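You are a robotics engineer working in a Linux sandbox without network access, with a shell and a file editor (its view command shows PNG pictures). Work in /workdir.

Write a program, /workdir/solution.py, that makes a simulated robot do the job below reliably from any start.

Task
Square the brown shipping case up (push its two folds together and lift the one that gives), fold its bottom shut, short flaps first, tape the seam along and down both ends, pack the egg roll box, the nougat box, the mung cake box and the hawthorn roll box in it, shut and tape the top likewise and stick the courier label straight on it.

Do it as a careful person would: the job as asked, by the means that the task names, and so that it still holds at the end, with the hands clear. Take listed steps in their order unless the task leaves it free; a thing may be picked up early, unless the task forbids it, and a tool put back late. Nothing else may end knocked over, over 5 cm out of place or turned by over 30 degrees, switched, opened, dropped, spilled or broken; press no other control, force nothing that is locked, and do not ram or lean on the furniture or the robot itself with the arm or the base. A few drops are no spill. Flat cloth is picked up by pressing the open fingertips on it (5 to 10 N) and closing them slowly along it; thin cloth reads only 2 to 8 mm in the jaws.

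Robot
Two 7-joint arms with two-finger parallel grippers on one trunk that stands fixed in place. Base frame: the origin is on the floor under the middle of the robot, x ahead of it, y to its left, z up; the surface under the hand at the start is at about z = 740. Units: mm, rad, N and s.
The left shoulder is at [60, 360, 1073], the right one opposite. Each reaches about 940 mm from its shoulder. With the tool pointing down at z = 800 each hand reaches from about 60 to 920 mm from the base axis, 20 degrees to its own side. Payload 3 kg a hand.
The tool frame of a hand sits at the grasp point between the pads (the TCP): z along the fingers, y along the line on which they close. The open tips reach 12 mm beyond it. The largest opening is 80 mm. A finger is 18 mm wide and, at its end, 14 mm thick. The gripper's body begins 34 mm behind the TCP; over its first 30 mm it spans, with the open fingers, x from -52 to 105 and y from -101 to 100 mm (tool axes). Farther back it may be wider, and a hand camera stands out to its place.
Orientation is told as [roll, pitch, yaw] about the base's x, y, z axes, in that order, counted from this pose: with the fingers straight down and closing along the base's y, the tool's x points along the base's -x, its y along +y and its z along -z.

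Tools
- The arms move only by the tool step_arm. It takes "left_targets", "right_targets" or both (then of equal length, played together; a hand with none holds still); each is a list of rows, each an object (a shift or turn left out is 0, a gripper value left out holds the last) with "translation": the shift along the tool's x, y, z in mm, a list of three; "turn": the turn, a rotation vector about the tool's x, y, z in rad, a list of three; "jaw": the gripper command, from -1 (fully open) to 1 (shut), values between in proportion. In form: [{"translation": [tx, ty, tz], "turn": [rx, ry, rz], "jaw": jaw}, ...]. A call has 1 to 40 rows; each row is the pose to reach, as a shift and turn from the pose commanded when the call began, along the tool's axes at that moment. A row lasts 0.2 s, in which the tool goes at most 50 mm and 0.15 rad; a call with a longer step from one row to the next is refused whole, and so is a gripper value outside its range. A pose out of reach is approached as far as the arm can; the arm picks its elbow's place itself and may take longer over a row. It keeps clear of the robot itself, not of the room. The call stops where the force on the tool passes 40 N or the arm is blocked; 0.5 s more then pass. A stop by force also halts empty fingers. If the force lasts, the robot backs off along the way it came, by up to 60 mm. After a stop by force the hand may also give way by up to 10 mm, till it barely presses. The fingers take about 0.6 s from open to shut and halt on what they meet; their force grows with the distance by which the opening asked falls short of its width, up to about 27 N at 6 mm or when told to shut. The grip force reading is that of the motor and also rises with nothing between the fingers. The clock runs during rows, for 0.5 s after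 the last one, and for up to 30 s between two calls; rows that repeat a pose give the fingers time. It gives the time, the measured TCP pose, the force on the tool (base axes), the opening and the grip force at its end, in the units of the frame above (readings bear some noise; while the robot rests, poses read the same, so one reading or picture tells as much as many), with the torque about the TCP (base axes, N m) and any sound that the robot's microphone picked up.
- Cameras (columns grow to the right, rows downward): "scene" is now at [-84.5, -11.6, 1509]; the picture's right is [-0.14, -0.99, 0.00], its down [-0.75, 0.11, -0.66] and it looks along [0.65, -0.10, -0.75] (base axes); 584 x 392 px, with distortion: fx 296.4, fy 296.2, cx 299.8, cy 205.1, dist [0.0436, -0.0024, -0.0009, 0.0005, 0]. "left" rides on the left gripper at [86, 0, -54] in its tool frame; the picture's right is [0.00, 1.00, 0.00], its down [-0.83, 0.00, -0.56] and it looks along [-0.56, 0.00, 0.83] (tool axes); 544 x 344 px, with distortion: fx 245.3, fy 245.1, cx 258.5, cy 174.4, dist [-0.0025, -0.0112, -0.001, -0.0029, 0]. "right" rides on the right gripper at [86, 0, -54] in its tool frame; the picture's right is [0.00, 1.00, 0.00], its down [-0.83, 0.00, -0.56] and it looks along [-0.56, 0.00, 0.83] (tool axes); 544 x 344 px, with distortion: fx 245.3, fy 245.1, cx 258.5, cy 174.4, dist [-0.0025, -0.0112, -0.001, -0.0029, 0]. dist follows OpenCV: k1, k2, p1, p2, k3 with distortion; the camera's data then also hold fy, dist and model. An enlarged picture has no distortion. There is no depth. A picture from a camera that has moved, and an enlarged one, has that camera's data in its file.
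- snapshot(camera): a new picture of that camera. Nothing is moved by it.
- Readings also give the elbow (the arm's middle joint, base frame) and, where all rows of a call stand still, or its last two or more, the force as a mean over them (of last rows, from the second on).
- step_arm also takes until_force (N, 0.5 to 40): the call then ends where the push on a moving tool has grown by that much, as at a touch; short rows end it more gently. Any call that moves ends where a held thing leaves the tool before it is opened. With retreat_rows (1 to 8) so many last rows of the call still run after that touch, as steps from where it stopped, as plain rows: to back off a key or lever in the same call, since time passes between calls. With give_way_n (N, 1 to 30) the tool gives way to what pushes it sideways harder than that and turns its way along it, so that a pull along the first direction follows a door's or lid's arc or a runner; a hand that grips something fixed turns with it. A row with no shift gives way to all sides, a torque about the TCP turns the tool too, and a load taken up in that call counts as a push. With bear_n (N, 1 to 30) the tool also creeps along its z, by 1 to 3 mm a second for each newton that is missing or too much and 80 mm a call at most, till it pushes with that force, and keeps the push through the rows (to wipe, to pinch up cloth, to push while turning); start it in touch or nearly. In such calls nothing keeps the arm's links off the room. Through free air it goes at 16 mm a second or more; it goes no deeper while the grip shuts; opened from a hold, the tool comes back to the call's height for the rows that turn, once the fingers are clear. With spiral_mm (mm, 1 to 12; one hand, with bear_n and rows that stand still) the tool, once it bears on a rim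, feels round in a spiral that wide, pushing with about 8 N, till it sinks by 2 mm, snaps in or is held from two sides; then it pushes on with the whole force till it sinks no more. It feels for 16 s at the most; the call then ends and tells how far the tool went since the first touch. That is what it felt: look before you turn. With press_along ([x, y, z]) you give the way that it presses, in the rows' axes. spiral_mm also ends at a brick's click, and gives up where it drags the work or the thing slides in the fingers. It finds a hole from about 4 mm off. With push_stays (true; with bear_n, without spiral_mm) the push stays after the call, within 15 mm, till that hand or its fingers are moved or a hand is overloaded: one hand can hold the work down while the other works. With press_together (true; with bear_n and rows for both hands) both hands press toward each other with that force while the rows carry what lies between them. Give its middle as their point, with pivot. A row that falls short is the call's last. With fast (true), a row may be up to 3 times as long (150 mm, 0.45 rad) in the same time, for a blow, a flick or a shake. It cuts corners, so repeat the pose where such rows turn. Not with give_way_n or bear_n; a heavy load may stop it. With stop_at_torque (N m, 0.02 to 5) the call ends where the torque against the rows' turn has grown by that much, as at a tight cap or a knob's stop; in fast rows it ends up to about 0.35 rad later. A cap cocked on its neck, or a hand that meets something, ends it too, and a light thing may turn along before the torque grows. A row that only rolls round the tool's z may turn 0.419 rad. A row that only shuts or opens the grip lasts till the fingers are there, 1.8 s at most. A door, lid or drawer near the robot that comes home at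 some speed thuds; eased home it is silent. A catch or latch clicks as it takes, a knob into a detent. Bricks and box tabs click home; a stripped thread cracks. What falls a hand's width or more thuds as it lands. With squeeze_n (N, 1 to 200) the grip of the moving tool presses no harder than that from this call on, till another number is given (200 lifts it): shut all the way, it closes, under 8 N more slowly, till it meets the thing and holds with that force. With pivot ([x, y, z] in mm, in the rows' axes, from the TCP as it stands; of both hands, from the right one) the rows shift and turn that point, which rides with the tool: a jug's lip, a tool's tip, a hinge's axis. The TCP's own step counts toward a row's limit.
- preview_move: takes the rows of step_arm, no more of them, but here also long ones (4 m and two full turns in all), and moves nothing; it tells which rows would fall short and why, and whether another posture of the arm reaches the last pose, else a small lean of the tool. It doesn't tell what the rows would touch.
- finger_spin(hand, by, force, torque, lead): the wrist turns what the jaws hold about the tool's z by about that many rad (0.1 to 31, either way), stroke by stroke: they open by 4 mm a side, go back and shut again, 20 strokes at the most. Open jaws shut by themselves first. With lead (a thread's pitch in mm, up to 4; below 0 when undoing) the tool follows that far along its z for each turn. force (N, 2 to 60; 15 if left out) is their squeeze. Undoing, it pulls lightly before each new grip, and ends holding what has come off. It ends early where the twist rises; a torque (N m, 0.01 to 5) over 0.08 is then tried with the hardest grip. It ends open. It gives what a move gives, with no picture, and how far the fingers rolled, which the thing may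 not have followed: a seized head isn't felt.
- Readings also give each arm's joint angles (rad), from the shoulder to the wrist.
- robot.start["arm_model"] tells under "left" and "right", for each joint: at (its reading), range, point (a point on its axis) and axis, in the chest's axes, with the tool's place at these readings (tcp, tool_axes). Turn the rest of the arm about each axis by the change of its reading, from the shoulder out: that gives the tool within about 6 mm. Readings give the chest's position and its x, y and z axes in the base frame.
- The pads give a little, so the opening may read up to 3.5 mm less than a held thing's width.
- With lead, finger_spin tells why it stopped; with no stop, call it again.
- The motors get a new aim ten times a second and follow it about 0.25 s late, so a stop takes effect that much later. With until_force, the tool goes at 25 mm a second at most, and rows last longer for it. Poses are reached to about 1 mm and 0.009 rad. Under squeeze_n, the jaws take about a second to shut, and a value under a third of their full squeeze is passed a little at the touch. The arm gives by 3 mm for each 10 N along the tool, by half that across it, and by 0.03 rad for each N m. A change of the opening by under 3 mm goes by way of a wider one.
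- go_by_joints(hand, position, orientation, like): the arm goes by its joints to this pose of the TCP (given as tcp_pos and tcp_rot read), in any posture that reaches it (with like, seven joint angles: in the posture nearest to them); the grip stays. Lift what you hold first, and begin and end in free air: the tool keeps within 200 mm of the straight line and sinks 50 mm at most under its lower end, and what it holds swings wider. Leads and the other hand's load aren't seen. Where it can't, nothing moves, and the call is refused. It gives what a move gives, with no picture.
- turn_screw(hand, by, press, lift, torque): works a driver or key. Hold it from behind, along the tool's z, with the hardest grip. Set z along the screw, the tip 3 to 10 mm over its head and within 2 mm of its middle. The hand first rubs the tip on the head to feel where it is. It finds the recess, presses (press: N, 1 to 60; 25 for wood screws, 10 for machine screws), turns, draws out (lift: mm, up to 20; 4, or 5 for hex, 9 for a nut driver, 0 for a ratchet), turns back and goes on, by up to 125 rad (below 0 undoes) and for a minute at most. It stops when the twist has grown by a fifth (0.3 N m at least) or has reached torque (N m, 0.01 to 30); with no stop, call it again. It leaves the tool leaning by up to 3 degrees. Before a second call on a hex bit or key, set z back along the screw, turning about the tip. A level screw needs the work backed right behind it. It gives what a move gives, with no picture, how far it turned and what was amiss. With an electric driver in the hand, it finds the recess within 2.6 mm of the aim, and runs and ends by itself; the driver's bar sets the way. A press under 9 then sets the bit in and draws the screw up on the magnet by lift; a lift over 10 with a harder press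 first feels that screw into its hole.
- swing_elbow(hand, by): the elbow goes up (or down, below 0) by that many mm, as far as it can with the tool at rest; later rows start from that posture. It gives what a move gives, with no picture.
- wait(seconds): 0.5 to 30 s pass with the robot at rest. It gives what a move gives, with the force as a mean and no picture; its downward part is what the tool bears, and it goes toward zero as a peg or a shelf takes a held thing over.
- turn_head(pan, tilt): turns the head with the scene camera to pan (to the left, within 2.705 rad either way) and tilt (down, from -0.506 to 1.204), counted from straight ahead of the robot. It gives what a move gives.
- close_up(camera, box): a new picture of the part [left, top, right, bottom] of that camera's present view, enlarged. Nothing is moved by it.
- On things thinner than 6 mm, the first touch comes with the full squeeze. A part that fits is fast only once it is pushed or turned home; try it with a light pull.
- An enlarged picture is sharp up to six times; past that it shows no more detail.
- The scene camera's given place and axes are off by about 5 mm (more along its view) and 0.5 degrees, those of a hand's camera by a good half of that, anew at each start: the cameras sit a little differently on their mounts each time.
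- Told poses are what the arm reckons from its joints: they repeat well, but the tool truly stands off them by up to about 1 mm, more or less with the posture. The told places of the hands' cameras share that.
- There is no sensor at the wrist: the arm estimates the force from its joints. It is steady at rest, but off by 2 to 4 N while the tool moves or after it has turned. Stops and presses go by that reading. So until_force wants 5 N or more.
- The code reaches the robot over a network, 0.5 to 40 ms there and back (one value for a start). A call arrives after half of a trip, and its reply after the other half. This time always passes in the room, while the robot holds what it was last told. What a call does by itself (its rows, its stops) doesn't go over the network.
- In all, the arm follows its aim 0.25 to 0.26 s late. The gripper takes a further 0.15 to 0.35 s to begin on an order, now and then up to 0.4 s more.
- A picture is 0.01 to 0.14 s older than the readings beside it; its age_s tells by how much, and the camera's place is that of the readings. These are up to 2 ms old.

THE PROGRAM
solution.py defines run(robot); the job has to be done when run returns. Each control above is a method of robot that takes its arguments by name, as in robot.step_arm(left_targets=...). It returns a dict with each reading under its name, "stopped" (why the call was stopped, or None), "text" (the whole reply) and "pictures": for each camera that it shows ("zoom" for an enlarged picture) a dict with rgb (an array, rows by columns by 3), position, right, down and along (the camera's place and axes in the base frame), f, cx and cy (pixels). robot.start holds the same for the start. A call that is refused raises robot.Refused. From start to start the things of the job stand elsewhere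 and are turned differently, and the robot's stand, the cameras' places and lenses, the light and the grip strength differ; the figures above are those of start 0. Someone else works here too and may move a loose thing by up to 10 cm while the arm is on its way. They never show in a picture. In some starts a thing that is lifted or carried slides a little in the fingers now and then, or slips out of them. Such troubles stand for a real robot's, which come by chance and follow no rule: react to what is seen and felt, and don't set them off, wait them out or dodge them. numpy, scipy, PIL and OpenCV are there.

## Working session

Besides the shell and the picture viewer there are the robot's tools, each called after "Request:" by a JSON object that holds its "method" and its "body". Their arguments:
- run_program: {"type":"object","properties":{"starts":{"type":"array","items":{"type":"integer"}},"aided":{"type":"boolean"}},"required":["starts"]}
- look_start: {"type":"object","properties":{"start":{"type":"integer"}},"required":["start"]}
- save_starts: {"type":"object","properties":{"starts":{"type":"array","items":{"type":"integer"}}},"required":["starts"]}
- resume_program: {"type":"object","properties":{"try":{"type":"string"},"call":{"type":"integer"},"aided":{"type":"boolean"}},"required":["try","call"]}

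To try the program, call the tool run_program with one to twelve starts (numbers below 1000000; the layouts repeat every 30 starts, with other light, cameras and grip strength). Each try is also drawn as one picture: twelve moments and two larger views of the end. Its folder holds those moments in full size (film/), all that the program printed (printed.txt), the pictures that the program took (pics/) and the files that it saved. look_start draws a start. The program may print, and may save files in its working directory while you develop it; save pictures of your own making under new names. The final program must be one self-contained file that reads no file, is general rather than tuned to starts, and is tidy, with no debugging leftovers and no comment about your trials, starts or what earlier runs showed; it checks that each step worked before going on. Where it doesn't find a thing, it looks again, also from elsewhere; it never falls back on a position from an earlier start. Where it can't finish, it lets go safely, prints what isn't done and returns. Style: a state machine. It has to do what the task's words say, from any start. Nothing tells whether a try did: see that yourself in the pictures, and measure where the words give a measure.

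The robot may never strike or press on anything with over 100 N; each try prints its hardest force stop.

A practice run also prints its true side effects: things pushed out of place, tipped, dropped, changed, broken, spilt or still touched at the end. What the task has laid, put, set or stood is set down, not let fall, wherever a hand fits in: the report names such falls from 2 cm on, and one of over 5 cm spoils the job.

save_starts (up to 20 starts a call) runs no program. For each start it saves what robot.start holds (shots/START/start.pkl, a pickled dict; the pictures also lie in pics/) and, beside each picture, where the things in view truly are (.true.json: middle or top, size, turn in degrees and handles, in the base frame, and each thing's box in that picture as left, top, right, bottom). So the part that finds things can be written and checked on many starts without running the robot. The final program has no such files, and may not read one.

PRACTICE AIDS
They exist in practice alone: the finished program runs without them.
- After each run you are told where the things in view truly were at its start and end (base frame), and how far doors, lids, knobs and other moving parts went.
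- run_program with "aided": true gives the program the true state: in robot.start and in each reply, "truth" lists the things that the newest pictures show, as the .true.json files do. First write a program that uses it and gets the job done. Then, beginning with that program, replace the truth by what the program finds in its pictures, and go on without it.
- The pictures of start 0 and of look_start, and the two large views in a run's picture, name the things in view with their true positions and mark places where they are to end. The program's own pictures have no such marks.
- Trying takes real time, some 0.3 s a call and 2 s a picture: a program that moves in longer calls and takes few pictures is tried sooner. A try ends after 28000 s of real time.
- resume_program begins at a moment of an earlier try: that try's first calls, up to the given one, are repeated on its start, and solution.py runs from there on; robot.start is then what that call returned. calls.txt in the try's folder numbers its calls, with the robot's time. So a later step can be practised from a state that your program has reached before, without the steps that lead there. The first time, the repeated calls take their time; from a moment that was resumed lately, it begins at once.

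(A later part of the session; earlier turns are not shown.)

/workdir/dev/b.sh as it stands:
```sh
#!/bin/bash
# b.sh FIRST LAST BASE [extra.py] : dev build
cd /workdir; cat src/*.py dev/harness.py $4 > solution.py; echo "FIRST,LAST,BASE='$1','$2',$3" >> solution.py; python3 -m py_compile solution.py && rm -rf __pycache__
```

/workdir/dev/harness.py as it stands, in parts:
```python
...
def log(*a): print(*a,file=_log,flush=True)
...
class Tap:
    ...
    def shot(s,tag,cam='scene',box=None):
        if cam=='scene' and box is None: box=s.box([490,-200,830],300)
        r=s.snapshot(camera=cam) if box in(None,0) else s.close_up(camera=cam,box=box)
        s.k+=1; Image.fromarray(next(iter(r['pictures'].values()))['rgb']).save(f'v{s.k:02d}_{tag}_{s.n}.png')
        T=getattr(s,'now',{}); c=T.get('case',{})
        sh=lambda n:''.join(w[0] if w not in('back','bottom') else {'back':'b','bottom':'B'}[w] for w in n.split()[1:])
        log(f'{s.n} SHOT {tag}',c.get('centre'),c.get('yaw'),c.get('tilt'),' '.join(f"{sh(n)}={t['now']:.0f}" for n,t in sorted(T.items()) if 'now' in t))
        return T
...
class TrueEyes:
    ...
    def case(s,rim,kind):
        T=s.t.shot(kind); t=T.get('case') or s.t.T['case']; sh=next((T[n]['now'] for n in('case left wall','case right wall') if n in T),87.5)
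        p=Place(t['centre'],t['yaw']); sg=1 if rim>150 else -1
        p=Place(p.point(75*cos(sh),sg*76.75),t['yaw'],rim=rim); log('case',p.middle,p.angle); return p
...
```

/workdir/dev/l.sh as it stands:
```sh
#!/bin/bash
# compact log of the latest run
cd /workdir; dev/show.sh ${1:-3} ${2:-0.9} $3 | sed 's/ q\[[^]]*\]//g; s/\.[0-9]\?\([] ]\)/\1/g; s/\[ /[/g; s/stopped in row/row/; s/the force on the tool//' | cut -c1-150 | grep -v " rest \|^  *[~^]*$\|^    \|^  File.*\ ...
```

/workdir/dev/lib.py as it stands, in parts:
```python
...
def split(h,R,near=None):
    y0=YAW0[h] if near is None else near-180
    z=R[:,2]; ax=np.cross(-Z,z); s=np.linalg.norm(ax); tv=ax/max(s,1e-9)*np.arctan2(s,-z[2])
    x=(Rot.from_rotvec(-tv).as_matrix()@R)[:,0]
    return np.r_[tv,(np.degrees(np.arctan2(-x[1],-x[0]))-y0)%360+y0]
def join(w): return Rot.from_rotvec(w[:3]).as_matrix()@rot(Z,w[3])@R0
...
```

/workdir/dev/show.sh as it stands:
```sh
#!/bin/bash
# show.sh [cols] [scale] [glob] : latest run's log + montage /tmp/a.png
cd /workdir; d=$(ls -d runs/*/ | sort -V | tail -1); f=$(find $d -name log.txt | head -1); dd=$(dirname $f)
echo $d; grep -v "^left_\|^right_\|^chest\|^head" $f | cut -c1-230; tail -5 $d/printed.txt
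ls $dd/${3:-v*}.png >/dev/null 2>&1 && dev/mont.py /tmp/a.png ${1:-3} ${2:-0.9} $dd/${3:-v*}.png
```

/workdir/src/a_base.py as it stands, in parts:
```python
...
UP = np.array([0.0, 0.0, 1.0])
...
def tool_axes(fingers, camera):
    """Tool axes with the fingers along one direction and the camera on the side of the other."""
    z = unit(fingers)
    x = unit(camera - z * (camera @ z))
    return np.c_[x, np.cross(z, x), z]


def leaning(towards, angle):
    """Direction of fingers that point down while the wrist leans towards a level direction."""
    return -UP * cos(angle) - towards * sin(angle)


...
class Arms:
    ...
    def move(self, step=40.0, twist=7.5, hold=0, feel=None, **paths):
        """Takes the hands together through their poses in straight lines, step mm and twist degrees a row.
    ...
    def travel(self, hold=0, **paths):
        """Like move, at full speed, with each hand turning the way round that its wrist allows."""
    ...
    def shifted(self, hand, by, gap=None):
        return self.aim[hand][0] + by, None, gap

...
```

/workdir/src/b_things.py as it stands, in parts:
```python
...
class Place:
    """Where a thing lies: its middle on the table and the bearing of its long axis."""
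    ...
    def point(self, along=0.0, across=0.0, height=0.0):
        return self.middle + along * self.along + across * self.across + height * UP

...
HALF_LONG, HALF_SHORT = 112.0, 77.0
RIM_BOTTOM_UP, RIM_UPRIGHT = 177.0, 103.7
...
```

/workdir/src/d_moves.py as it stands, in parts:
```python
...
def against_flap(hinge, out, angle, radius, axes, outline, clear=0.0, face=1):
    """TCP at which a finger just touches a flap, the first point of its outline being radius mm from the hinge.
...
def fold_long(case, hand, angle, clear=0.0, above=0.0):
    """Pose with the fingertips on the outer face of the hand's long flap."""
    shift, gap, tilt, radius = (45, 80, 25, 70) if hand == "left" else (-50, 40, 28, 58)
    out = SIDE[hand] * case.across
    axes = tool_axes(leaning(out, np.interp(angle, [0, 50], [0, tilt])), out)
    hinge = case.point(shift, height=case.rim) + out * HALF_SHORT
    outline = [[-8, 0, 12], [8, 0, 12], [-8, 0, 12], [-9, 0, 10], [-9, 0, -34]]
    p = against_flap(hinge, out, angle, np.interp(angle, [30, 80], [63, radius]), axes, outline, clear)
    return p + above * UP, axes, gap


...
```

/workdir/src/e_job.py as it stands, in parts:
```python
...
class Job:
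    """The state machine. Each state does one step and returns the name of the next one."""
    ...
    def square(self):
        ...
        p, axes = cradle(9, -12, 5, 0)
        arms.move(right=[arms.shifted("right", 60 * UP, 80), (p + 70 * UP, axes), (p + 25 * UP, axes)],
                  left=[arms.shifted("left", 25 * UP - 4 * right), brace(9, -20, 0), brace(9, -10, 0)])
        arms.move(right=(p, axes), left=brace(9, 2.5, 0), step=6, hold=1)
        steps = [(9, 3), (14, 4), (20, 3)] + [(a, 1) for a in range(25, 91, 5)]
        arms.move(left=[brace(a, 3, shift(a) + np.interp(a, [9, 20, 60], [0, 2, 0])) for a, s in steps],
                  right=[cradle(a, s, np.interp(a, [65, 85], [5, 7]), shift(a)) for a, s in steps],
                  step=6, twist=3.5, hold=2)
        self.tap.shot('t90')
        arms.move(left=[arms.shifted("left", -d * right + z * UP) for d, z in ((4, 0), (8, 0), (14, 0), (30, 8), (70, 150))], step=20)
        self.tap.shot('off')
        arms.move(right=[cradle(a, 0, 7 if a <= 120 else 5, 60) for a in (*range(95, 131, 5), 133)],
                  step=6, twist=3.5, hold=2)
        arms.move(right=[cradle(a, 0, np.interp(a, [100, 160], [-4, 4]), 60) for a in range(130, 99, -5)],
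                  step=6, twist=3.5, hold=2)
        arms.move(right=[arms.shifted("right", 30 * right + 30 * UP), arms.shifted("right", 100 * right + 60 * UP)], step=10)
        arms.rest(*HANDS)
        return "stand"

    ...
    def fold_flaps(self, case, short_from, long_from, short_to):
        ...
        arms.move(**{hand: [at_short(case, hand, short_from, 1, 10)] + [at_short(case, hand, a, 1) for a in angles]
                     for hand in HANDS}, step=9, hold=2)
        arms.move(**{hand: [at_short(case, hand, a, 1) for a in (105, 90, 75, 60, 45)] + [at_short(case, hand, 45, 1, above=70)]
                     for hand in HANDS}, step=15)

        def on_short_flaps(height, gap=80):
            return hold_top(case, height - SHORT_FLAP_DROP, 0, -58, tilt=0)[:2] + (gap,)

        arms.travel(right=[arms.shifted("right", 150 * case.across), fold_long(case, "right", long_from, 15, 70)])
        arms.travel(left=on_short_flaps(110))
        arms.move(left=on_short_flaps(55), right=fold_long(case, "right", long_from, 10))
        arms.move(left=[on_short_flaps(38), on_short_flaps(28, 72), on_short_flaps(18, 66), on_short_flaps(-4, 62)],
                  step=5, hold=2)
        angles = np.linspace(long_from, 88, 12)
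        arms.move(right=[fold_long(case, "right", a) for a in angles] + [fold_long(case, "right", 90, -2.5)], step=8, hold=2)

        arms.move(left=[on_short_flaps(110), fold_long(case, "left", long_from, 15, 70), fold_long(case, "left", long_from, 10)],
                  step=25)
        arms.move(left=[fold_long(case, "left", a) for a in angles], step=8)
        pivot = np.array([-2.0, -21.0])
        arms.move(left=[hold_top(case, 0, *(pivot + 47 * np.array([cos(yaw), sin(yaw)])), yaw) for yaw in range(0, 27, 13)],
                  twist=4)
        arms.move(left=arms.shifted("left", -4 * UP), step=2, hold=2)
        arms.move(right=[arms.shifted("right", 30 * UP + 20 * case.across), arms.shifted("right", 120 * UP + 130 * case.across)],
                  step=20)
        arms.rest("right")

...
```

View /tmp/a.png

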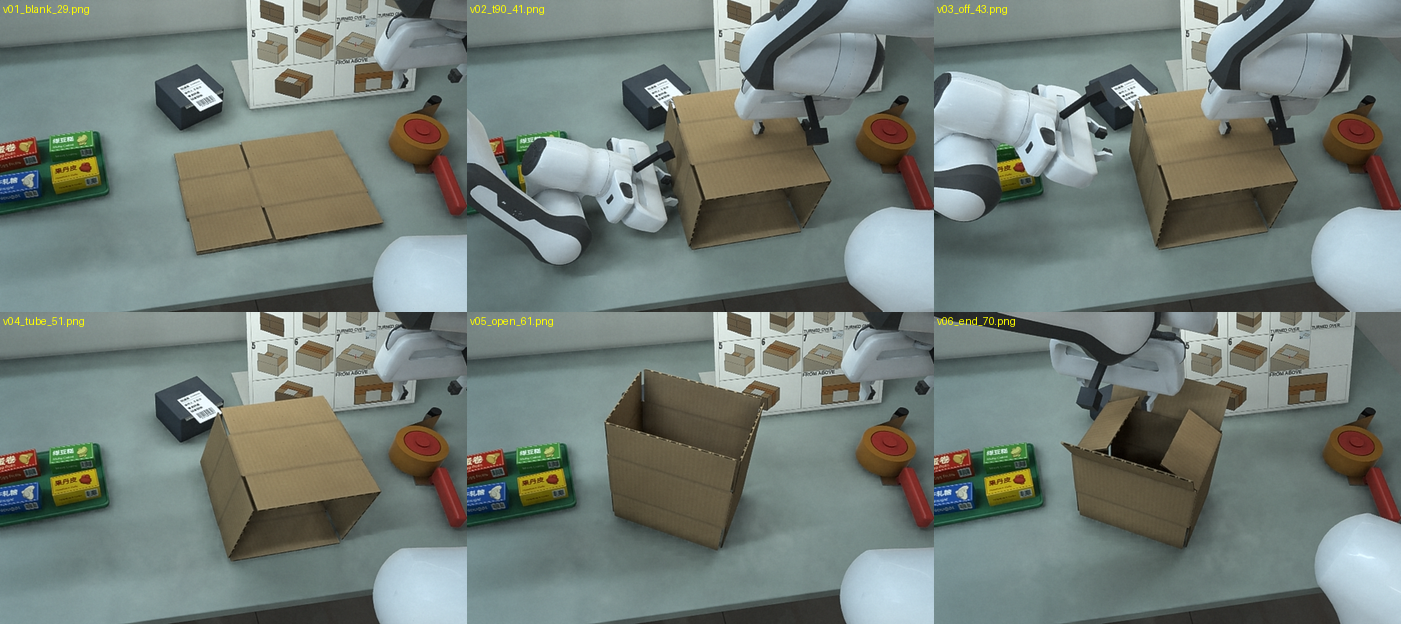

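```bash
cd /workdir; python3 - <<'E'
s=open('src/e_job.py').read()
s=s.replace("        self.tap.shot('t90')\n","").replace("        self.tap.shot('off')\n","")
s=s.replace('''        arms.travel(right=[arms.shifted("right", 150 * case.across), fold_long(case, "right", long_from, 15, 70)])
        arms.travel(left=on_short_flaps(110))
        arms.move(left=on_short_flaps(55), right=fold_long(case, "right", long_from, 10))
        arms.move(left=[on_short_flaps(38), on_short_flaps(28, 72), on_short_flaps(18, 66), on_short_flaps(-4, 62)],
                  step=5, hold=2)
''','''        arms.travel(right=arms.shifted("right", 170 * case.across + 20 * UP))
        arms.travel(left=[on_short_flaps(110), on_short_flaps(55)])
        arms.move(left=[on_short_flaps(38), on_short_flaps(28, 72), on_short_flaps(18, 66), on_short_flaps(-4, 62)],
                  step=5, hold=2)
        arms.travel(right=[fold_long(case, "right", long_from, 15, 70), fold_long(case, "right", long_from, 10)])
''')
s=s.replace('''        arms.move(left=arms.shifted("left", -4 * UP), step=2, hold=2)
''','''        arms.move(left=arms.shifted("left", -4 * UP), step=2, hold=2)
        self.tap.shot('pivot')
''')
open('src/e_job.py','w').write(s)
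E
dev/b.sh shut_bottom turn_over 60
```

```text
(no output)
```

Request:
{"method": "resume_program", "body": {"try": "051_start0", "call": 60, "aided": true}}

```text
start 0: the program ran to its end; ended at 180 s after 14 calls; force stops 0; side effects: order left bottom is still touched; order back bottom is still touched; order right bottom is still touched; picture: runs/052_start0/film.png
truly, at the start (base frame, mm): brown shipping case middle [445.0, -214.0, 742.0], turned -74.0 degrees; egg roll box middle [613.0, 237.0, 767.0], turned -82.0 degrees; brown shipping case inside top [402.0, -226.0, 818.0], turned -74.0 degrees; nougat box middle [530.0, 229.0, 763.0], turned -87.0 degrees; mung cake box middle [624.0, 119.0, 765.0], turned -88.0 degrees; hawthorn roll box middle [541.0, 111.0, 766.0], turned -83.0 degrees; courier label middle [695.0, -169.0, 815.0], turned -65.0 degrees; brown shipping case back wall middle [485.0, -358.0, 751.0], turned to 178.0 degrees (shut 90.0, open 0.0); brown shipping case back top flap middle [571.0, -334.0, 751.0], turned to 0.0 degrees (shut 90.0, open 0.0); brown shipping case back bottom flap middle [399.0, -382.0, 751.0], turned to 0.0 degrees (shut 90.0, open 0.0); green order tray middle [577.0, 174.0, 746.0], turned -175.0 degrees; brown shipping case front top flap middle [530.0, -190.0, 742.0], turned to 0.0 degrees (shut 90.0, open 0.0); brown shipping case left wall middle [435.0, -180.0, 748.0], turned to 2.0 degrees (shut 90.0, open 0.0); brown shipping case front bottom flap middle [359.0, -237.0, 742.0], turned to 0.0 degrees (shut 90.0, open 0.0); brown shipping case left top flap middle [517.0, -157.0, 748.0], turned to 0.0 degrees (shut 90.0, open 0.0); brown shipping case left bottom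 flap middle [354.0, -202.0, 748.0], turned to 0.0 degrees (shut 90.0, open 0.0)
truly, at the end (base frame, mm): brown shipping case middle [410.0, -118.0, 866.0], turned -121.0 degrees; egg roll box middle [613.0, 237.0, 767.0], turned -82.0 degrees; nougat box middle [530.0, 229.0, 763.0], turned -87.0 degrees; mung cake box middle [624.0, 119.0, 765.0], turned -88.0 degrees; hawthorn roll box middle [541.0, 111.0, 766.0], turned -83.0 degrees; courier label middle [695.0, -169.0, 815.0], turned -65.0 degrees; brown shipping case front bottom flap middle [393.0, -108.0, 950.0], turned to -30.5 degrees (shut 90.0, open 0.0); brown shipping case back bottom flap middle [545.0, -203.0, 955.0], turned to -9.4 degrees (shut 90.0, open 0.0); brown shipping case left bottom flap middle [512.0, -95.0, 910.0], turned to 94.2 degrees (shut 90.0, open 0.0); brown shipping case right bottom flap middle [438.0, -223.0, 910.0], turned to 94.2 degrees (shut 90.0, open 0.0); brown shipping case left wall middle [532.0, -63.0, 867.0], turned to 88.2 degrees (shut 90.0, open 0.0); brown shipping case right wall middle [418.0, -255.0, 867.0], turned to 88.2 degrees (shut 90.0, open 0.0); brown shipping case back wall middle [540.0, -200.0, 867.0], turned to 91.8 degrees (shut 90.0, open 0.0); brown shipping case front top flap middle [411.0, -118.0, 778.0], turned to 1.1 degrees (shut 90.0, open 0.0); brown shipping case left top flap middle [532.0, -63.0, 782.0], turned to 0.0 degrees (shut 90.0, open 0.0); brown shipping case right top flap middle [418.0, -255.0, 782.0], turned to -0.0 degrees (shut 90.0, open 0.0)
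truly, parts that move: brown shipping case back wall turns from 90 (shut) to 0 (open) degrees: 178 at the start, 45.8 to 178 on the way, 91.8 at the end; brown shipping case back top flap turns from 90 (shut) to 0 (open) degrees: 0 at the start, 0 to 0.6 on the way, 0.5 at the end; brown shipping case back bottom flap turns from 90 (shut) to 0 (open) degrees: 0 at the start, -65.6 to 0 on the way, -9.4 at the end; brown shipping case front top flap turns from 90 (shut) to 0 (open) degrees: 0 at the start, 0 to 1.1 on the way, 1.1 at the end; brown shipping case left wall turns from 90 (shut) to 0 (open) degrees: 2 at the start, 2 to 134.2 on the way, 88.2 at the end; brown shipping case front bottom flap turns from 90 (shut) to 0 (open) degrees: 0 at the start, -63.9 to 0.1 on the way, -30.5 at the end; brown shipping case left top flap turns from 90 (shut) to 0 (open) degrees: 0 at the start, 0 to 0 on the way, 0 at the end; brown shipping case left bottom flap turns from 90 (shut) to 0 (open) degrees: 0 at the start, 0 to 118.4 on the way, 94.2 at the end
```

```bash
cd /workdir && dev/l.sh 3 0.8
```

```text
runs/052_start0/
== shut_bottom from call 60
62 SHOT open [414.0, -118.0, 866] -121 90 bBf=0 btf=0 bw=90 fBf=0 rBf=-0 rtf=-0 rw=90
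case [479 -158   740 ] -121.0
63 spread_long_flaps L[425 -126 1051] F[0 -0 0] g40 R[530 -188 1052] F[-3 -5 2] g40 
64 spread_long_flaps L[376 -97 955] F[5 -4 4] g40 R[579 -217 954] F[-7 -3 6] g40 
65 spread_long_flaps L[399 -111 1068] F[2 2 -1] g40 R[557 -204 1068] F[-3 -6 1] g40 
66 fold_flaps L[557 -24 1034] F[2 0 -1] g20 R[399 -292 1035] F[-2 -6 2] g20 
67 fold_flaps L[537 -57 896] F[3 -0 5] g80 R[418 -258 896] F[-3 -6 6] g80 
68 fold_flaps L[541 -50 1021] F[2 0 -1] g65 R[414 -265 1022] F[-1 -6 1] g64 
69 fold_flaps R[560 -353 1041] F[-4 -7 1] g64 
70 fold_flaps L[432 -131 981] F[1 0 1] g80 
71 fold_flaps L[433 -131 922] F[2 -0 4] g62 
72 fold_flaps R[622 -185 970] F[-2 -6 4] g40 
73 fold_flaps R[587 -165 991] F[-1 -7 2] g40  REACH right hand out of reach, approached as far as the arm can: row 8 (row 8: the arm would meet the ot
Traceback (most recent call last):
  File "solution.py", line 581, in shut_bottom
  File "solution.py", line 609, in fold_flaps
<run_path>.Setback: a move was cut short (out of reach)

74 SHOT end [410.0, -118.0, 866] -121 90 bBf=-9 bw=92 fBf=-30 ftf=1 lBf=94 ltf=0 lw=88 rBf=94 rtf=-0 rw=88
09:37:15
```

```bash
cd /workdir && grep "^7[0-3]" runs/052_start0/log.txt | cut -c1-300; cat >> dev/harness.py <<'E'
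def probe(job,tag,**paths):
    """preview a move; log the first complaint"""
    a=job.arms; kw={}
    for h,path in paths.items():
        o,own=a.aim[h]
        kw[h+'_targets']=[{'translation':(own.T@(p[0]-o)).tolist(),'turn':Rotation.from_matrix(own.T@p[1]).as_rotvec().tolist()} for p in path]
    r=job.tap.preview_move(**kw); log('PROBE',tag,' '.join(r['text'].split())[:260])
E
cat > dev/x3.py <<'E'
def trial(self):
    arms=self.arms; case=Place([474.5,-158.5],-121,rim=RIM_BOTTOM_UP)
    def fl(angle,shift,prof,near):
        out=case.across; axes=tool_axes(leaning(out,np.interp(angle,*prof)),out)
        hinge=case.point(shift,height=case.rim)+out*HALF_SHORT
        p=against_flap(hinge,out,angle,np.interp(angle,[30,80],[63,58]),axes,[[-8,0,12],[8,0,12],[-8,0,12],[-9,0,10],[-9,0,-34]])
        return p-near*out,axes
    for shift in(-50,-25,0):
      for prof in(([0,50],[0,28]),([-30,-5,30],[0,14,28]),([-35,-10,20],[0,20,32])):
        for near in(0,15,30):
            probe(self,f'{shift} {prof} {near}',right=[fl(a,shift,prof,near) for a in(-30,-20,-10,0,10,20,30,45,60,75,90)])
Job.trial=trial
E
dev/b.sh trial x 72 dev/x3.py
```

```text
70 fold_flaps L[ 432.9 -131.5 981.2] F[1. 0. 1.] g80 q[ 0.4 0.3 0.6 1.9 -0.2 1. 0.5] 
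71 fold_flaps L[ 433. -131.5 922.2] F[ 2. -0. 4.] g62 q[ 0.4 0.4 0.5 1.9 -0.3 0.8 0.6] 
72 fold_flaps R[ 622.2 -185.5 970.1] F[-2. -6. 4.] g40 q[ 2.3 -0.7 -1.8 2. -0.8 1.1 -1.8] 
73 fold_flaps R[ 587.5 -165. 991.2] F[-1. -7. 2.] g40 q[ 2.3 -1.5 -1.3 2. -1.4 1.8 -1.5]  REACH right hand out of reach, approached as far as the arm can: row 8 (row 8: the arm would meet the other arm; short by 7.0 mm and 0.0 rad)
```

Request:
{"method": "resume_program", "body": {"try": "052_start0", "call": 72, "aided": true}}

```text
start 0: the program ran to its end; ended at 178 s after 29 calls; force stops 0; side effects: order left bottom is still touched; order right bottom is still touched; picture: runs/053_start0/film.png
truly, at the start (base frame, mm): brown shipping case middle [445.0, -214.0, 742.0], turned -74.0 degrees; egg roll box middle [613.0, 237.0, 767.0], turned -82.0 degrees; brown shipping case inside top [402.0, -226.0, 818.0], turned -74.0 degrees; nougat box middle [530.0, 229.0, 763.0], turned -87.0 degrees; mung cake box middle [624.0, 119.0, 765.0], turned -88.0 degrees; hawthorn roll box middle [541.0, 111.0, 766.0], turned -83.0 degrees; courier label middle [695.0, -169.0, 815.0], turned -65.0 degrees; brown shipping case back wall middle [485.0, -358.0, 751.0], turned to 178.0 degrees (shut 90.0, open 0.0); brown shipping case back top flap middle [571.0, -334.0, 751.0], turned to 0.0 degrees (shut 90.0, open 0.0); brown shipping case back bottom flap middle [399.0, -382.0, 751.0], turned to 0.0 degrees (shut 90.0, open 0.0); green order tray middle [577.0, 174.0, 746.0], turned -175.0 degrees; brown shipping case front top flap middle [530.0, -190.0, 742.0], turned to 0.0 degrees (shut 90.0, open 0.0); brown shipping case left wall middle [435.0,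 -180.0, 748.0], turned to 2.0 degrees (shut 90.0, open 0.0); brown shipping case front bottom flap middle [359.0, -237.0, 742.0], turned to 0.0 degrees (shut 90.0, open 0.0); brown shipping case left top flap middle [517.0, -157.0, 748.0], turned to 0.0 degrees (shut 90.0, open 0.0); brown shipping case left bottom flap middle [354.0, -202.0, 748.0], turned to 0.0 degrees (shut 90.0, open 0.0)
truly, at the end (base frame, mm): brown shipping case middle [411.0, -118.0, 866.0], turned -121.0 degrees; egg roll box middle [613.0, 237.0, 767.0], turned -82.0 degrees; nougat box middle [530.0, 229.0, 763.0], turned -87.0 degrees; mung cake box middle [624.0, 119.0, 765.0], turned -88.0 degrees; hawthorn roll box middle [541.0, 111.0, 766.0], turned -83.0 degrees; courier label middle [695.0, -169.0, 815.0], turned -65.0 degrees; brown shipping case front bottom flap middle [394.0, -108.0, 950.0], turned to -30.5 degrees (shut 90.0, open 0.0); brown shipping case back bottom flap middle [557.0, -211.0, 950.0], turned to -31.2 degrees (shut 90.0, open 0.0); brown shipping case left bottom flap middle [512.0, -95.0, 911.0], turned to 94.1 degrees (shut 90.0, open 0.0); brown shipping case right bottom flap middle [439.0, -223.0, 911.0], turned to 94.0 degrees (shut 90.0, open 0.0); brown shipping case back wall middle [540.0, -200.0, 866.0], turned to 91.8 degrees (shut 90.0, open 0.0); brown shipping case left wall middle [533.0, -63.0, 866.0], turned to 88.2 degrees (shut 90.0, open 0.0); brown shipping case right wall middle [418.0, -255.0, 866.0], turned to 88.2 degrees (shut 90.0, open 0.0); brown shipping case front top flap middle [411.0, -118.0, 778.0], turned to 0.8 degrees (shut 90.0, open 0.0); brown shipping case left top flap middle [533.0, -63.0, 782.0], turned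 to 0.0 degrees (shut 90.0, open 0.0); brown shipping case right top flap middle [418.0, -255.0, 782.0], turned to -0.0 degrees (shut 90.0, open 0.0)
truly, parts that move: brown shipping case back wall turns from 90 (shut) to 0 (open) degrees: 178 at the start, 90.4 to 178 on the way, 91.8 at the end; brown shipping case back top flap turns from 90 (shut) to 0 (open) degrees: 0 at the start, 0 to 0.6 on the way, 0.5 at the end; brown shipping case back bottom flap turns from 90 (shut) to 0 (open) degrees: 0 at the start, -65.6 to 0 on the way, -31.2 at the end; brown shipping case front top flap turns from 90 (shut) to 0 (open) degrees: 0 at the start, 0 to 1.1 on the way, 0.8 at the end; brown shipping case left wall turns from 90 (shut) to 0 (open) degrees: 2 at the start, 2 to 89.6 on the way, 88.2 at the end; brown shipping case front bottom flap turns from 90 (shut) to 0 (open) degrees: 0 at the start, -63.9 to 0.1 on the way, -30.5 at the end; brown shipping case left top flap turns from 90 (shut) to 0 (open) degrees: 0 at the start, 0 to 0 on the way, 0 at the end; brown shipping case left bottom flap turns from 90 (shut) to 0 (open) degrees: 0 at the start, 0 to 118.4 on the way, 94.1 at the end
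```

```bash
cd /workdir && grep "PROBE\|Err" runs/053_start0/log.txt | cut -c1-200
```

```text
PROBE -50 ([0, 50], [0, 28]) 0 right hand would fall short: row 4 (row 4: the arm would meet the other arm; short by 13.0 mm and 0.0 rad; no clear posture reaches the last pose from here; it does with
PROBE -50 ([0, 50], [0, 28]) 15 right hand would fall short: row 2, 3, 4, 5 (row 2: the arm would meet the other arm; short by 6.0 mm and 0.0 rad; no clear posture reaches the last pose from here; it 
PROBE -50 ([0, 50], [0, 28]) 30 right hand would fall short: row 1, 2, 3, 4, 5, 6 (row 1: the arm would meet the other arm; short by 12.0 mm and 0.0 rad; no clear posture reaches the last pose from he
PROBE -50 ([-30, -5, 30], [0, 14, 28]) 0 every row is in reach
PROBE -50 ([-30, -5, 30], [0, 14, 28]) 15 every row is in reach
PROBE -50 ([-30, -5, 30], [0, 14, 28]) 30 right hand would fall short: row 1 (row 1: the arm would meet the other arm; short by 12.0 mm and 0.0 rad; no clear posture reaches the last pose from here; i
PROBE -50 ([-35, -10, 20], [0, 20, 32]) 0 every row is in reach
PROBE -50 ([-35, -10, 20], [0, 20, 32]) 15 every row is in reach
PROBE -50 ([-35, -10, 20], [0, 20, 32]) 30 every row is in reach
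PROBE -25 ([0, 50], [0, 28]) 0 every row is in reach
PROBE -25 ([0, 50], [0, 28]) 15 every row is in reach
PROBE -25 ([0, 50], [0, 28]) 30 right hand would fall short: row 4 (row 4: the arm would meet the other arm; short by 6.0 mm and 0.0 rad; no clear posture reaches the last pose from here; it does with
PROBE -25 ([-30, -5, 30], [0, 14, 28]) 0 every row is in reach
PROBE -25 ([-30, -5, 30], [0, 14, 28]) 15 every row is in reach
PROBE -25 ([-30, -5, 30], [0, 14, 28]) 30 every row is in reach
PROBE -25 ([-35, -10, 20], [0, 20, 32]) 0 every row is in reach
PROBE -25 ([-35, -10, 20], [0, 20, 32]) 15 every row is in reach
PROBE -25 ([-35, -10, 20], [0, 20, 32]) 30 every row is in reach
PROBE 0 ([0, 50], [0, 28]) 0 every row is in reach
PROBE 0 ([0, 50], [0, 28]) 15 every row is in reach
PROBE 0 ([0, 50], [0, 28]) 30 every row is in reach
PROBE 0 ([-30, -5, 30], [0, 14, 28]) 0 every row is in reach
PROBE 0 ([-30, -5, 30], [0, 14, 28]) 15 every row is in reach
PROBE 0 ([-30, -5, 30], [0, 14, 28]) 30 every row is in reach
PROBE 0 ([-35, -10, 20], [0, 20, 32]) 0 every row is in reach
PROBE 0 ([-35, -10, 20], [0, 20, 32]) 15 every row is in reach
PROBE 0 ([-35, -10, 20], [0, 20, 32]) 30 every row is in reach
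```

```bash
cd /workdir; python3 - <<'E'
s=open('src/d_moves.py').read()
s=s.replace('''(45, 80, 25, 70) if hand == "left" else (-50, 40, 28, 58)''','''(45, 80, 25, 70) if hand == "left" else (-50, 40, 30, 58)''')
s=s.replace("np.interp(angle, [0, 50], [0, tilt])), out)","np.interp(angle, [-35, -8, 22], [0, 0.6 * tilt, tilt])), out)")
open('src/d_moves.py','w').write(s)
E
dev/b.sh shut_bottom turn_over 60
```

```text
(no output)
```

Request:
{"method": "resume_program", "body": {"try": "051_start0", "call": 60, "aided": true}}

```text
start 0: the program ran to its end; ended at 311 s after 64 calls; force stops 0; side effects: none; picture: runs/054_start0/film.png
truly, at the start (base frame, mm): brown shipping case middle [445.0, -214.0, 742.0], turned -74.0 degrees; egg roll box middle [613.0, 237.0, 767.0], turned -82.0 degrees; brown shipping case inside top [402.0, -226.0, 818.0], turned -74.0 degrees; nougat box middle [530.0, 229.0, 763.0], turned -87.0 degrees; mung cake box middle [624.0, 119.0, 765.0], turned -88.0 degrees; hawthorn roll box middle [541.0, 111.0, 766.0], turned -83.0 degrees; courier label middle [695.0, -169.0, 815.0], turned -65.0 degrees; brown shipping case back wall middle [485.0, -358.0, 751.0], turned to 178.0 degrees (shut 90.0, open 0.0); brown shipping case back top flap middle [571.0, -334.0, 751.0], turned to 0.0 degrees (shut 90.0, open 0.0); brown shipping case back bottom flap middle [399.0, -382.0, 751.0], turned to 0.0 degrees (shut 90.0, open 0.0); green order tray middle [577.0, 174.0, 746.0], turned -175.0 degrees; brown shipping case front top flap middle [530.0, -190.0, 742.0], turned to 0.0 degrees (shut 90.0, open 0.0); brown shipping case left wall middle [435.0, -180.0, 748.0], turned to 2.0 degrees (shut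 90.0, open 0.0); brown shipping case front bottom flap middle [359.0, -237.0, 742.0], turned to 0.0 degrees (shut 90.0, open 0.0); brown shipping case left top flap middle [517.0, -157.0, 748.0], turned to 0.0 degrees (shut 90.0, open 0.0); brown shipping case left bottom flap middle [354.0, -202.0, 748.0], turned to 0.0 degrees (shut 90.0, open 0.0)
truly, at the end (base frame, mm): brown shipping case middle [413.0, -127.0, 866.0], turned -116.0 degrees; egg roll box middle [613.0, 237.0, 767.0], turned -82.0 degrees; brown shipping case inside top [482.0, -160.0, 911.0], turned -116.0 degrees; nougat box middle [530.0, 229.0, 763.0], turned -87.0 degrees; mung cake box middle [624.0, 119.0, 765.0], turned -88.0 degrees; hawthorn roll box middle [541.0, 111.0, 766.0], turned -83.0 degrees; courier label middle [695.0, -169.0, 815.0], turned -65.0 degrees; brown shipping case right wall middle [431.0, -264.0, 866.0], turned to 87.4 degrees (shut 90.0, open 0.0); brown shipping case right bottom flap middle [450.0, -230.0, 913.0], turned to 90.0 degrees (shut 90.0, open 0.0); red tape gun middle [497.0, -626.0, 769.0], turned -12.0 degrees; brown shipping case back bottom flap middle [514.0, -183.0, 917.0], turned to 90.2 degrees (shut 90.0, open 0.0); brown shipping case right top flap middle [431.0, -264.0, 782.0], turned to -0.0 degrees (shut 90.0, open 0.0); brown shipping case back wall middle [548.0, -200.0, 866.0], turned to 92.6 degrees (shut 90.0, open 0.0); brown shipping case front bottom flap middle [447.0, -143.0, 917.0], turned to 90.3 degrees (shut 90.0, open 0.0); green order tray middle [577.0, 174.0, 746.0], turned -175.0 degrees; brown shipping case back top flap middle [547.0, -199.0, 778.0], turned to 1.3 degrees (shut 90.0, open 0.0)
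truly, parts that move: brown shipping case back wall turns from 90 (shut) to 0 (open) degrees: 178 at the start, 90.4 to 178 on the way, 92.6 at the end; brown shipping case back top flap turns from 90 (shut) to 0 (open) degrees: 0 at the start, 0 to 3.4 on the way, 1.3 at the end; brown shipping case back bottom flap turns from 90 (shut) to 0 (open) degrees: 0 at the start, -64.7 to 90.4 on the way, 90.2 at the end; brown shipping case front top flap turns from 90 (shut) to 0 (open) degrees: 0 at the start, 0 to 1.1 on the way, 0.8 at the end; brown shipping case left wall turns from 90 (shut) to 0 (open) degrees: 2 at the start, 2 to 89.6 on the way, 87.4 at the end; brown shipping case front bottom flap turns from 90 (shut) to 0 (open) degrees: 0 at the start, -64 to 90.3 on the way, 90.3 at the end; brown shipping case left top flap turns from 90 (shut) to 0 (open) degrees: 0 at the start, 0 to 0 on the way, 0 at the end; brown shipping case left bottom flap turns from 90 (shut) to 0 (open) degrees: 0 at the start, 0 to 118.6 on the way, 90 at the end
```

```bash
cd /workdir && dev/l.sh 3 0.8 | tail -n +12
```

```text
70 fold_flaps L[433 -132 981] F[1 -0 0] g80 
71 fold_flaps L[433 -131 922] F[2 2 5] g62 
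72 fold_flaps R[622 -185 969] F[-4 -7 1] g40 
73 fold_flaps R[531 -131 933] F[-4 -7 8] g40 
74 fold_flaps L[335 -125 969] F[2 1 1] g80 
75 fold_flaps L[435 -186 937] F[-3 4 8] g80 
76 fold_flaps L[456 -192 934] F[-3 1 5] g80 
77 fold_flaps L[456 -192 933] F[-3 2 12] g80 
78 SHOT pivot [413.0, -126.0, 866] -116 90 bBf=90 bw=93 fBf=90 lBf=90 ltf=0 lw=87 rBf=90 rtf=-0 rw=87
79 fold_flaps R[643 -198 1049] F[-2 -4 2] g40 
== tape_bottom from call 81
82 SHOT held [414.0, -126.0, 866] -116 90 bBf=90 bw=93 fBf=90 ftf=0 lBf=90 lw=87 rBf=90 rtf=-0 rw=87
case [481 -162  740 ] -116.0
83 pick_gun R[456 -634 898] F[2 1 -1] g60 
84 SHOT gun [414.0, -126.0, 866] -116 90 bBf=90 bw=93 fBf=90 lBf=90 lw=87 rBf=90 rtf=-0 rw=87
gun [535 -628  740 ] -12 0
85 pick_gun R[456 -637 829] F[1 1 -0] g60 
86 pick_gun R[456 -637 769] F[0 -1 -1] g60 
87 pick_gun R[455 -637 769] F[1 -1 -2] g22 
88 pick_gun R[456 -637 1018] F[-0 -0 -6] g22 
89 tape R[600 -329 1079] F[0 0 -6] g22 Tb-119 g21 
90 tape R[599 -331 1082] F[3 1 -8] g22 Tb-506 g21 
91 tape R[568 14 1102 ] F[-0 5 -5] g22 Tb-202 g21 
92 tape R[554 -12 1049] F[0 5 -5] g22 Tb-226 g21 
93 tape R[551 -19 1050 ] F[1 3 -6] g22 Tb-105 g21 
94 tape R[551 -21 1049] F[2 5 -5] g22 Tb58 g21 
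95 tape R[549 -22 1049] F[1 7 -5] g22 Tb289 g21 
96 tape R[549 -23 1050] F[1 8 -4] g22 Tb415 g21 
97 tape R[548 -23 1049] F[1 8 -5] g22 Tb493 g22 rip
98 tape R[548 -24 1096] F[1 8 -4] g22 Tb559 g22 rip, rip
99 tape R[531 -59 1111] F[-0 5 -2] g22 Tb-73 g21 
100 tape R[525 -70 1112] F[1 6 6] g22 Tb-20 g21 rip
101 tape R[499 -125 1112] F[0 5 5] g22 Tb-42 g21 rip, rip
102 tape L[424 -147 935] F[-1 1 2] g80 Tb-111 g21 
103 tape L[425 -147 933] F[-2 1 12] g80 Tb-92 g21 
104 tape R[482 -159 1112] F[4 12 4] g23 Tb665 g22 rip
105 tape R[466 -193 1112] F[1 5 6] g22 Tb-112 g21 rip
106 tape R[450 -224 1112] F[1 6 7] g22 Tb-22 g21 rip
107 tape R[435 -255 1112] F[-0 6 7] g22 Tb-62 g21 rip
108 tape R[366 -398 1040] F[-1 2 -4] g22 Tb-322 g22 
109 tape R[369 -392 1028] F[-4 -3 -2] g22 Tb-941 g22 rip
110 tape R[369 -392 989] F[-2 -2 -3] g22 Tb-834 g22 rip
111 tape R[376 -376 1006] F[-2 -1 -3] g22 Tb-593 g22 
112 tape R[383 -362 1018] F[-2 -1 -5] g22 Tb-798 g22 snap
113 tape L[317 -94 1027] F[1 -1 1] g80 R[386 -359 1133] F[-0 3 -4] g22 Tb-390 g22 
116 tape R[487 -567 1032 ] F[1 1 -5] g22 Tb-306 g21 
117 tape R[456 -635 1018] F[2 -1 -5] g22 Tb-135 g21 
118 put_gun R[455 -634 788] F[0 1 -6] g22 
119 put_gun R[456 -634 769] F[0 1 -4] g22 
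120 put_gun R[456 -634 769] F[1 1 -1] g60 
121 put_gun R[456 -634 918] F[1 0 -2] g60 
== end at call 123
124 SHOT end [413.0, -127.0, 866] -116 90 bBf=90 btf=1 bw=93 fBf=90 rBf=90 rtf=-0 rw=87
09:44:49
```

```bash
cd /workdir; dev/l.sh 3 0.8 >/dev/null; dev/b.sh turn_over label 123
```

```text
(no output)
```

View /tmp/a.png

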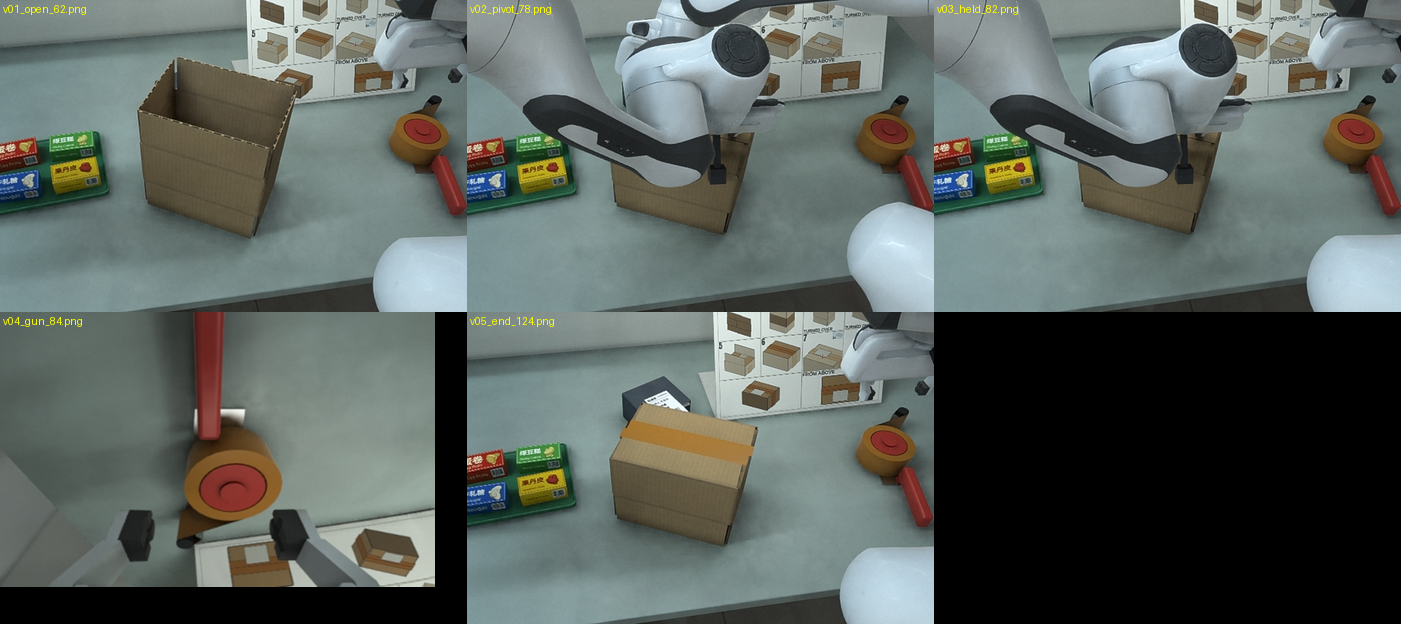

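Request:
{"method": "resume_program", "body": {"try": "054_start0", "call": 123, "aided": true}}

```text
start 0: the program ran to its end; ended at 513 s after 85 calls; force stops 0; side effects: order front top is still touched; picture: runs/055_start0/film.png
truly, at the start (base frame, mm): brown shipping case middle [445.0, -214.0, 742.0], turned -74.0 degrees; egg roll box middle [613.0, 237.0, 767.0], turned -82.0 degrees; brown shipping case inside top [402.0, -226.0, 818.0], turned -74.0 degrees; nougat box middle [530.0, 229.0, 763.0], turned -87.0 degrees; mung cake box middle [624.0, 119.0, 765.0], turned -88.0 degrees; hawthorn roll box middle [541.0, 111.0, 766.0], turned -83.0 degrees; courier label middle [695.0, -169.0, 815.0], turned -65.0 degrees; brown shipping case back wall middle [485.0, -358.0, 751.0], turned to 178.0 degrees (shut 90.0, open 0.0); brown shipping case back top flap middle [571.0, -334.0, 751.0], turned to 0.0 degrees (shut 90.0, open 0.0); brown shipping case back bottom flap middle [399.0, -382.0, 751.0], turned to 0.0 degrees (shut 90.0, open 0.0); green order tray middle [577.0, 174.0, 746.0], turned -175.0 degrees; brown shipping case front top flap middle [530.0, -190.0, 742.0], turned to 0.0 degrees (shut 90.0, open 0.0); brown shipping case left wall middle [435.0, -180.0, 748.0], turned to 2.0 degrees (shut 90.0, open 0.0); brown shipping case front bottom flap middle [359.0, -237.0, 742.0], turned to 0.0 degrees (shut 90.0, open 0.0); brown shipping case left top flap middle [517.0, -157.0, 748.0], turned to 0.0 degrees (shut 90.0, open 0.0); brown shipping case left bottom flap middle [354.0, -202.0, 748.0], turned to 0.0 degrees (shut 90.0, open 0.0)
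truly, at the end (base frame, mm): brown shipping case middle [549.0, -199.0, 792.0], turned -123.0 degrees; egg roll box middle [512.0, -118.0, 766.0], turned -34.0 degrees; brown shipping case inside top [484.0, -158.0, 748.0], turned -123.0 degrees; nougat box middle [513.0, -114.0, 800.0], turned -34.0 degrees; mung cake box middle [464.0, -192.0, 800.0], turned -32.0 degrees; brown shipping case left top flap middle [524.0, -99.0, 839.0], turned to 89.7 degrees (shut 90.0, open 0.0); brown shipping case front top flap middle [517.0, -178.0, 843.0], turned to 90.0 degrees (shut 90.0, open 0.0); brown shipping case back top flap middle [394.0, -107.0, 871.0], turned to -43.6 degrees (shut 90.0, open 0.0); brown shipping case back wall middle [416.0, -122.0, 792.0], turned to 92.5 degrees (shut 90.0, open 0.0); brown shipping case right top flap middle [442.0, -221.0, 839.0], turned to 89.7 degrees (shut 90.0, open 0.0); brown shipping case left wall middle [543.0, -66.0, 792.0], turned to 87.5 degrees (shut 90.0, open 0.0); brown shipping case back bottom flap middle [448.0, -142.0, 742.0], turned to 90.0 degrees (shut 90.0, open 0.0); brown shipping case front bottom flap middle [517.0, -178.0, 742.0], turned to 90.0 degrees (shut 90.0, open 0.0); brown shipping case right wall middle [422.0, -254.0, 792.0], turned to 87.5 degrees (shut 90.0, open 0.0); label feeder middle [729.0, -152.0, 777.0], turned -65.0 degrees; green order tray middle [577.0, 174.0, 746.0], turned -175.0 degrees
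truly, parts that move: brown shipping case back wall turns from 90 (shut) to 0 (open) degrees: 178 at the start, 90.4 to 178 on the way, 92.5 at the end; brown shipping case back top flap turns from 90 (shut) to 0 (open) degrees: 0 at the start, -87.1 to 3.4 on the way, -43.6 at the end; brown shipping case back bottom flap turns from 90 (shut) to 0 (open) degrees: 0 at the start, -64.7 to 90.4 on the way, 90 at the end; brown shipping case front top flap turns from 90 (shut) to 0 (open) degrees: 0 at the start, -87.6 to 90.1 on the way, 90 at the end; brown shipping case left wall turns from 90 (shut) to 0 (open) degrees: 2 at the start, 2 to 89.6 on the way, 87.5 at the end; brown shipping case front bottom flap turns from 90 (shut) to 0 (open) degrees: 0 at the start, -64 to 90.3 on the way, 90 at the end; brown shipping case left top flap turns from 90 (shut) to 0 (open) degrees: 0 at the start, -62.8 to 106.5 on the way, 89.7 at the end; brown shipping case left bottom flap turns from 90 (shut) to 0 (open) degrees: 0 at the start, 0 to 118.6 on the way, 89.7 at the end
```

```bash
cd /workdir && dev/l.sh 4 0.7 | cut -c1-125
```

```text
runs/055_start0/
== turn_over from call 123
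125 SHOT shut [413.0, -127.0, 866] -116 90 bBf=90 btf=1 bw=93 fBf=90 rBf=90 rtf=-0 rw=87
case [480 -163  740 ] -116.0
126 turn_over L[547 -29 856] F[2 2 -0] g30 R[415 -298 856] F[-1 -5 -0] g30 
127 turn_over L[537 -48 857] F[5 12 1] g31 R[425 -279 856] F[-3 -16 -0] g30 
128 turn_over L[516 -33 924] F[3 11 3] g30 R[470 -285 923] F[-0 -7 -4] g30 
129 turn_over L[545 -49 822] F[7 6 3] g31 R[416 -270 820] F[-2 -2 -2] g30 
130 turn_over L[546 -49 819 ] F[6 9 7] g31 R[416 -270 816] F[0 -2 2] g30 
131 turn_over L[557 -26 826] F[2 0 2] g30 R[402 -294 824] F[2 5 -3] g30 
132 leave_ends L[572 0 926 ] F[1 -0 2] g30 R[505 -376 885] F[2 5 -4] g30 
== open_top from call 135
136 SHOT open [549.0, -198.0, 792] -122 90 btf=1 bw=92 fBf=90 ftf=1 rBf=90 rtf=-0 rw=88
case [482 -160  740 ] -122.0
137 spread_long_flaps L[430 -128 980 ] F[1 1 -0] g40 R[533 -191 979] F[-2 -5 2] g40 
138 spread_long_flaps L[376 -94 861] F[3 1 5] g40 R[587 -224 860] F[-6 -5 8] g40 
139 spread_long_flaps L[398 -107 992] F[2 1 -1] g40 R[564 -212 991] F[-2 -6 2] g40 
140 open_top L[548 -52 962] F[2 0 0] g50 R[415 -266 961] F[-1 -5 3] g50 
141 open_top L[580 -1 879] F[-1 -2 3] g50 R[383 -318 878] F[-0 -3 6] g50 
142 open_top L[562 -29 975] F[2 0 -2] g50 R[401 -289 974] F[-2 -5 2] g50 
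143 open_top R[503 -353 1005] F[-4 -6 3] g50 
== pack from call 146
147 SHOT spread [549.0, -199.0, 792] -123 90 btf=-44 fBf=90 ftf=-44 rBf=90 rtf=-30 rw=88
case [482 -159  740 ] -123.0
148 SHOT all [549.0, -199.0, 792] -123 90 btf=-44 fBf=90 ftf=-44 rBf=90 rtf=-30 rw=88
egg roll box [613.0, 237.0, 767] -82 0
149 pack L[612 236 894] F[3 2 -2] g62 
150 SHOT box [549.0, -199.0, 792] -123 90 ftf=-44 lBf=90 ltf=-30 lw=88 rBf=90 rtf=-30 rw=88
egg roll box [613.0, 237.0, 767] -82 0
151 pack L[613 237 830 ] F[2 1 -2] g62 
152 pack L[613 237 784] F[3 2 -2] g62 
153 pack L[613 237 784] F[3 1 -1] g47 
154 pack L[612 237 984] F[4 0 -2] g47 
155 pack L[505 -126 989] F[1 0 -0] g47 
156 pack L[505 -125 852 ] F[2 -1 -1] g47 
157 pack L[505 -125 792] F[2 -0 -0] g47 
158 pack L[505 -125 792] F[1 0 -0] g56 
159 pack L[504 -125 989] F[3 -1 -2] g56 
160 SHOT all [549.0, -199.0, 792] -123 90 btf=-44 bw=92 fBf=90 ftf=-44 lBf=90 ltf=-30 lw=88 rtf=-30 rw=88
hawthorn roll box [541.0, 111.0, 766] -83 0
161 pack L[541 111 892] F[3 2 -0] g62 
162 SHOT box [549.0, -199.0, 792] -123 90 bBf=90 btf=-44 bw=92 lBf=90 ltf=-30 lw=88 rtf=-30
hawthorn roll box [541.0, 111.0, 766] -83 0
163 pack L[541 110 827] F[5 2 -1] g62 
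164 pack L[541 110 781] F[4 2 -1] g62 
165 pack L[540 110 781] F[4 3 -1] g48 
166 pack L[540 111 981] F[2 2 -2] g48 
167 pack L[466 -185 990] F[2 1 -2] g48 
168 pack L[466 -186 849] F[3 2 -0] g48 
169 pack L[466 -185 789] F[2 1 -1] g48 
170 pack L[466 -185 789] F[1 2 -0] g56 
171 pack L[466 -185 990] F[2 0 -1] g56 
172 SHOT all [549.0, -199.0, 792] -123 90 bBf=90 btf=-44 bw=92 ftf=-44 ltf=-30 lw=88 rBf=90 rtf=-30 rw=88
nougat box [530.0, 229.0, 763] -87 0
173 pack L[530 229 886] F[1 2 -3] g62 
174 SHOT box [549.0, -199.0, 792] -123 90 btf=-44 ftf=-44 lBf=90 ltf=-30 lw=88 rtf=-30 rw=88
nougat box [530.0, 229.0, 763] -87 0
175 pack L[530 229 822 ] F[2 2 -1] g62 
176 pack L[530 229 775] F[5 1 -2] g62 
177 pack L[530 229 775] F[4 1 -1] g48 
178 pack L[529 229 975] F[3 1 -2] g48 
179 pack L[507 -120 990] F[2 1 -3] g48 
180 pack L[508 -121 882] F[1 -0 -2] g48 
181 pack L[508 -121 822] F[1 -0 -0] g48 
182 pack L[508 -121 822] F[1 -1 0] g56 
183 pack L[507 -120 990] F[2 -0 -1] g56 
184 SHOT all [549.0, -199.0, 792] -123 90 btf=-44 bw=92 fBf=90 ftf=-44 lBf=90 ltf=-30 lw=88 rtf=-30 rw=88
mung cake box [624.0, 119.0, 765] -88 0
185 pack L[624 118 889] F[4 2 0] g62 
186 SHOT box [549.0, -199.0, 792] -123 90 btf=-44 bw=92 lBf=90 ltf=-30 lw=88 rtf=-30
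mung cake box [624.0, 119.0, 765] -88 0
187 pack L[624 119 825 ] F[4 1 -3] g62 
188 pack L[624 119 780] F[3 1 -3] g62 
189 pack L[624 119 780] F[3 1 -2] g48 
190 pack L[624 119 979] F[3 2 -4] g48 
191 pack L[465 -186 990] F[3 2 -2] g48 
192 pack L[465 -186 882] F[2 0 -0] g48 
193 pack L[466 -186 822] F[3 1 -1] g48 
194 pack L[466 -186 822] F[2 1 -1] g56 
195 pack L[465 -186 989] F[2 1 -2] g56 
== shut_top from call 197
198 SHOT spread [549.0, -199.0, 792] -123 90 btf=-44 fBf=90 ftf=-44 rBf=90 rtf=-30 rw=88
case [482 -159  740 ] -123.0
199 fold_flaps L[588 1 941] F[2 0 0] g20 R[377 -321 941] F[-3 -5 4] g20 
200 fold_flaps L[546 -63 830] F[2 -2 5] g80 R[419 -257 830] F[-4 -6 8] g80 
201 fold_flaps L[551 -55 949 ] F[2 1 -2] g65 R[414 -265 948] F[-2 -7 4] g65 
202 fold_flaps R[558 -357 968] F[-2 -6 3] g65 
203 fold_flaps L[440 -132 909] F[0 2 1] g80 
204 fold_flaps L[441 -133 851 ] F[1 0 5] g62 
205 fold_flaps R[633 -198 883] F[-2 -6 2] g40 
206 fold_flaps R[536 -134 859] F[-3 -7 8] g40 
207 fold_flaps L[440 -132 868] F[2 0 -0] g80  REACH left hand out of reach, approached as far as the arm can: row 1 (row 1: t
Traceback (most recent call last):
  File "solution.py", line 586, in shut_top
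  File "solution.py", line 611, in fold_flaps
<run_path>.Setback: a move was cut short (out of reach)

208 SHOT end [549.0, -199.0, 792] -123 90 bBf=90 btf=-44 bw=92 fBf=90 ftf=90 lBf=90 ltf=90 lw=88 rtf=90
10:45:08
```

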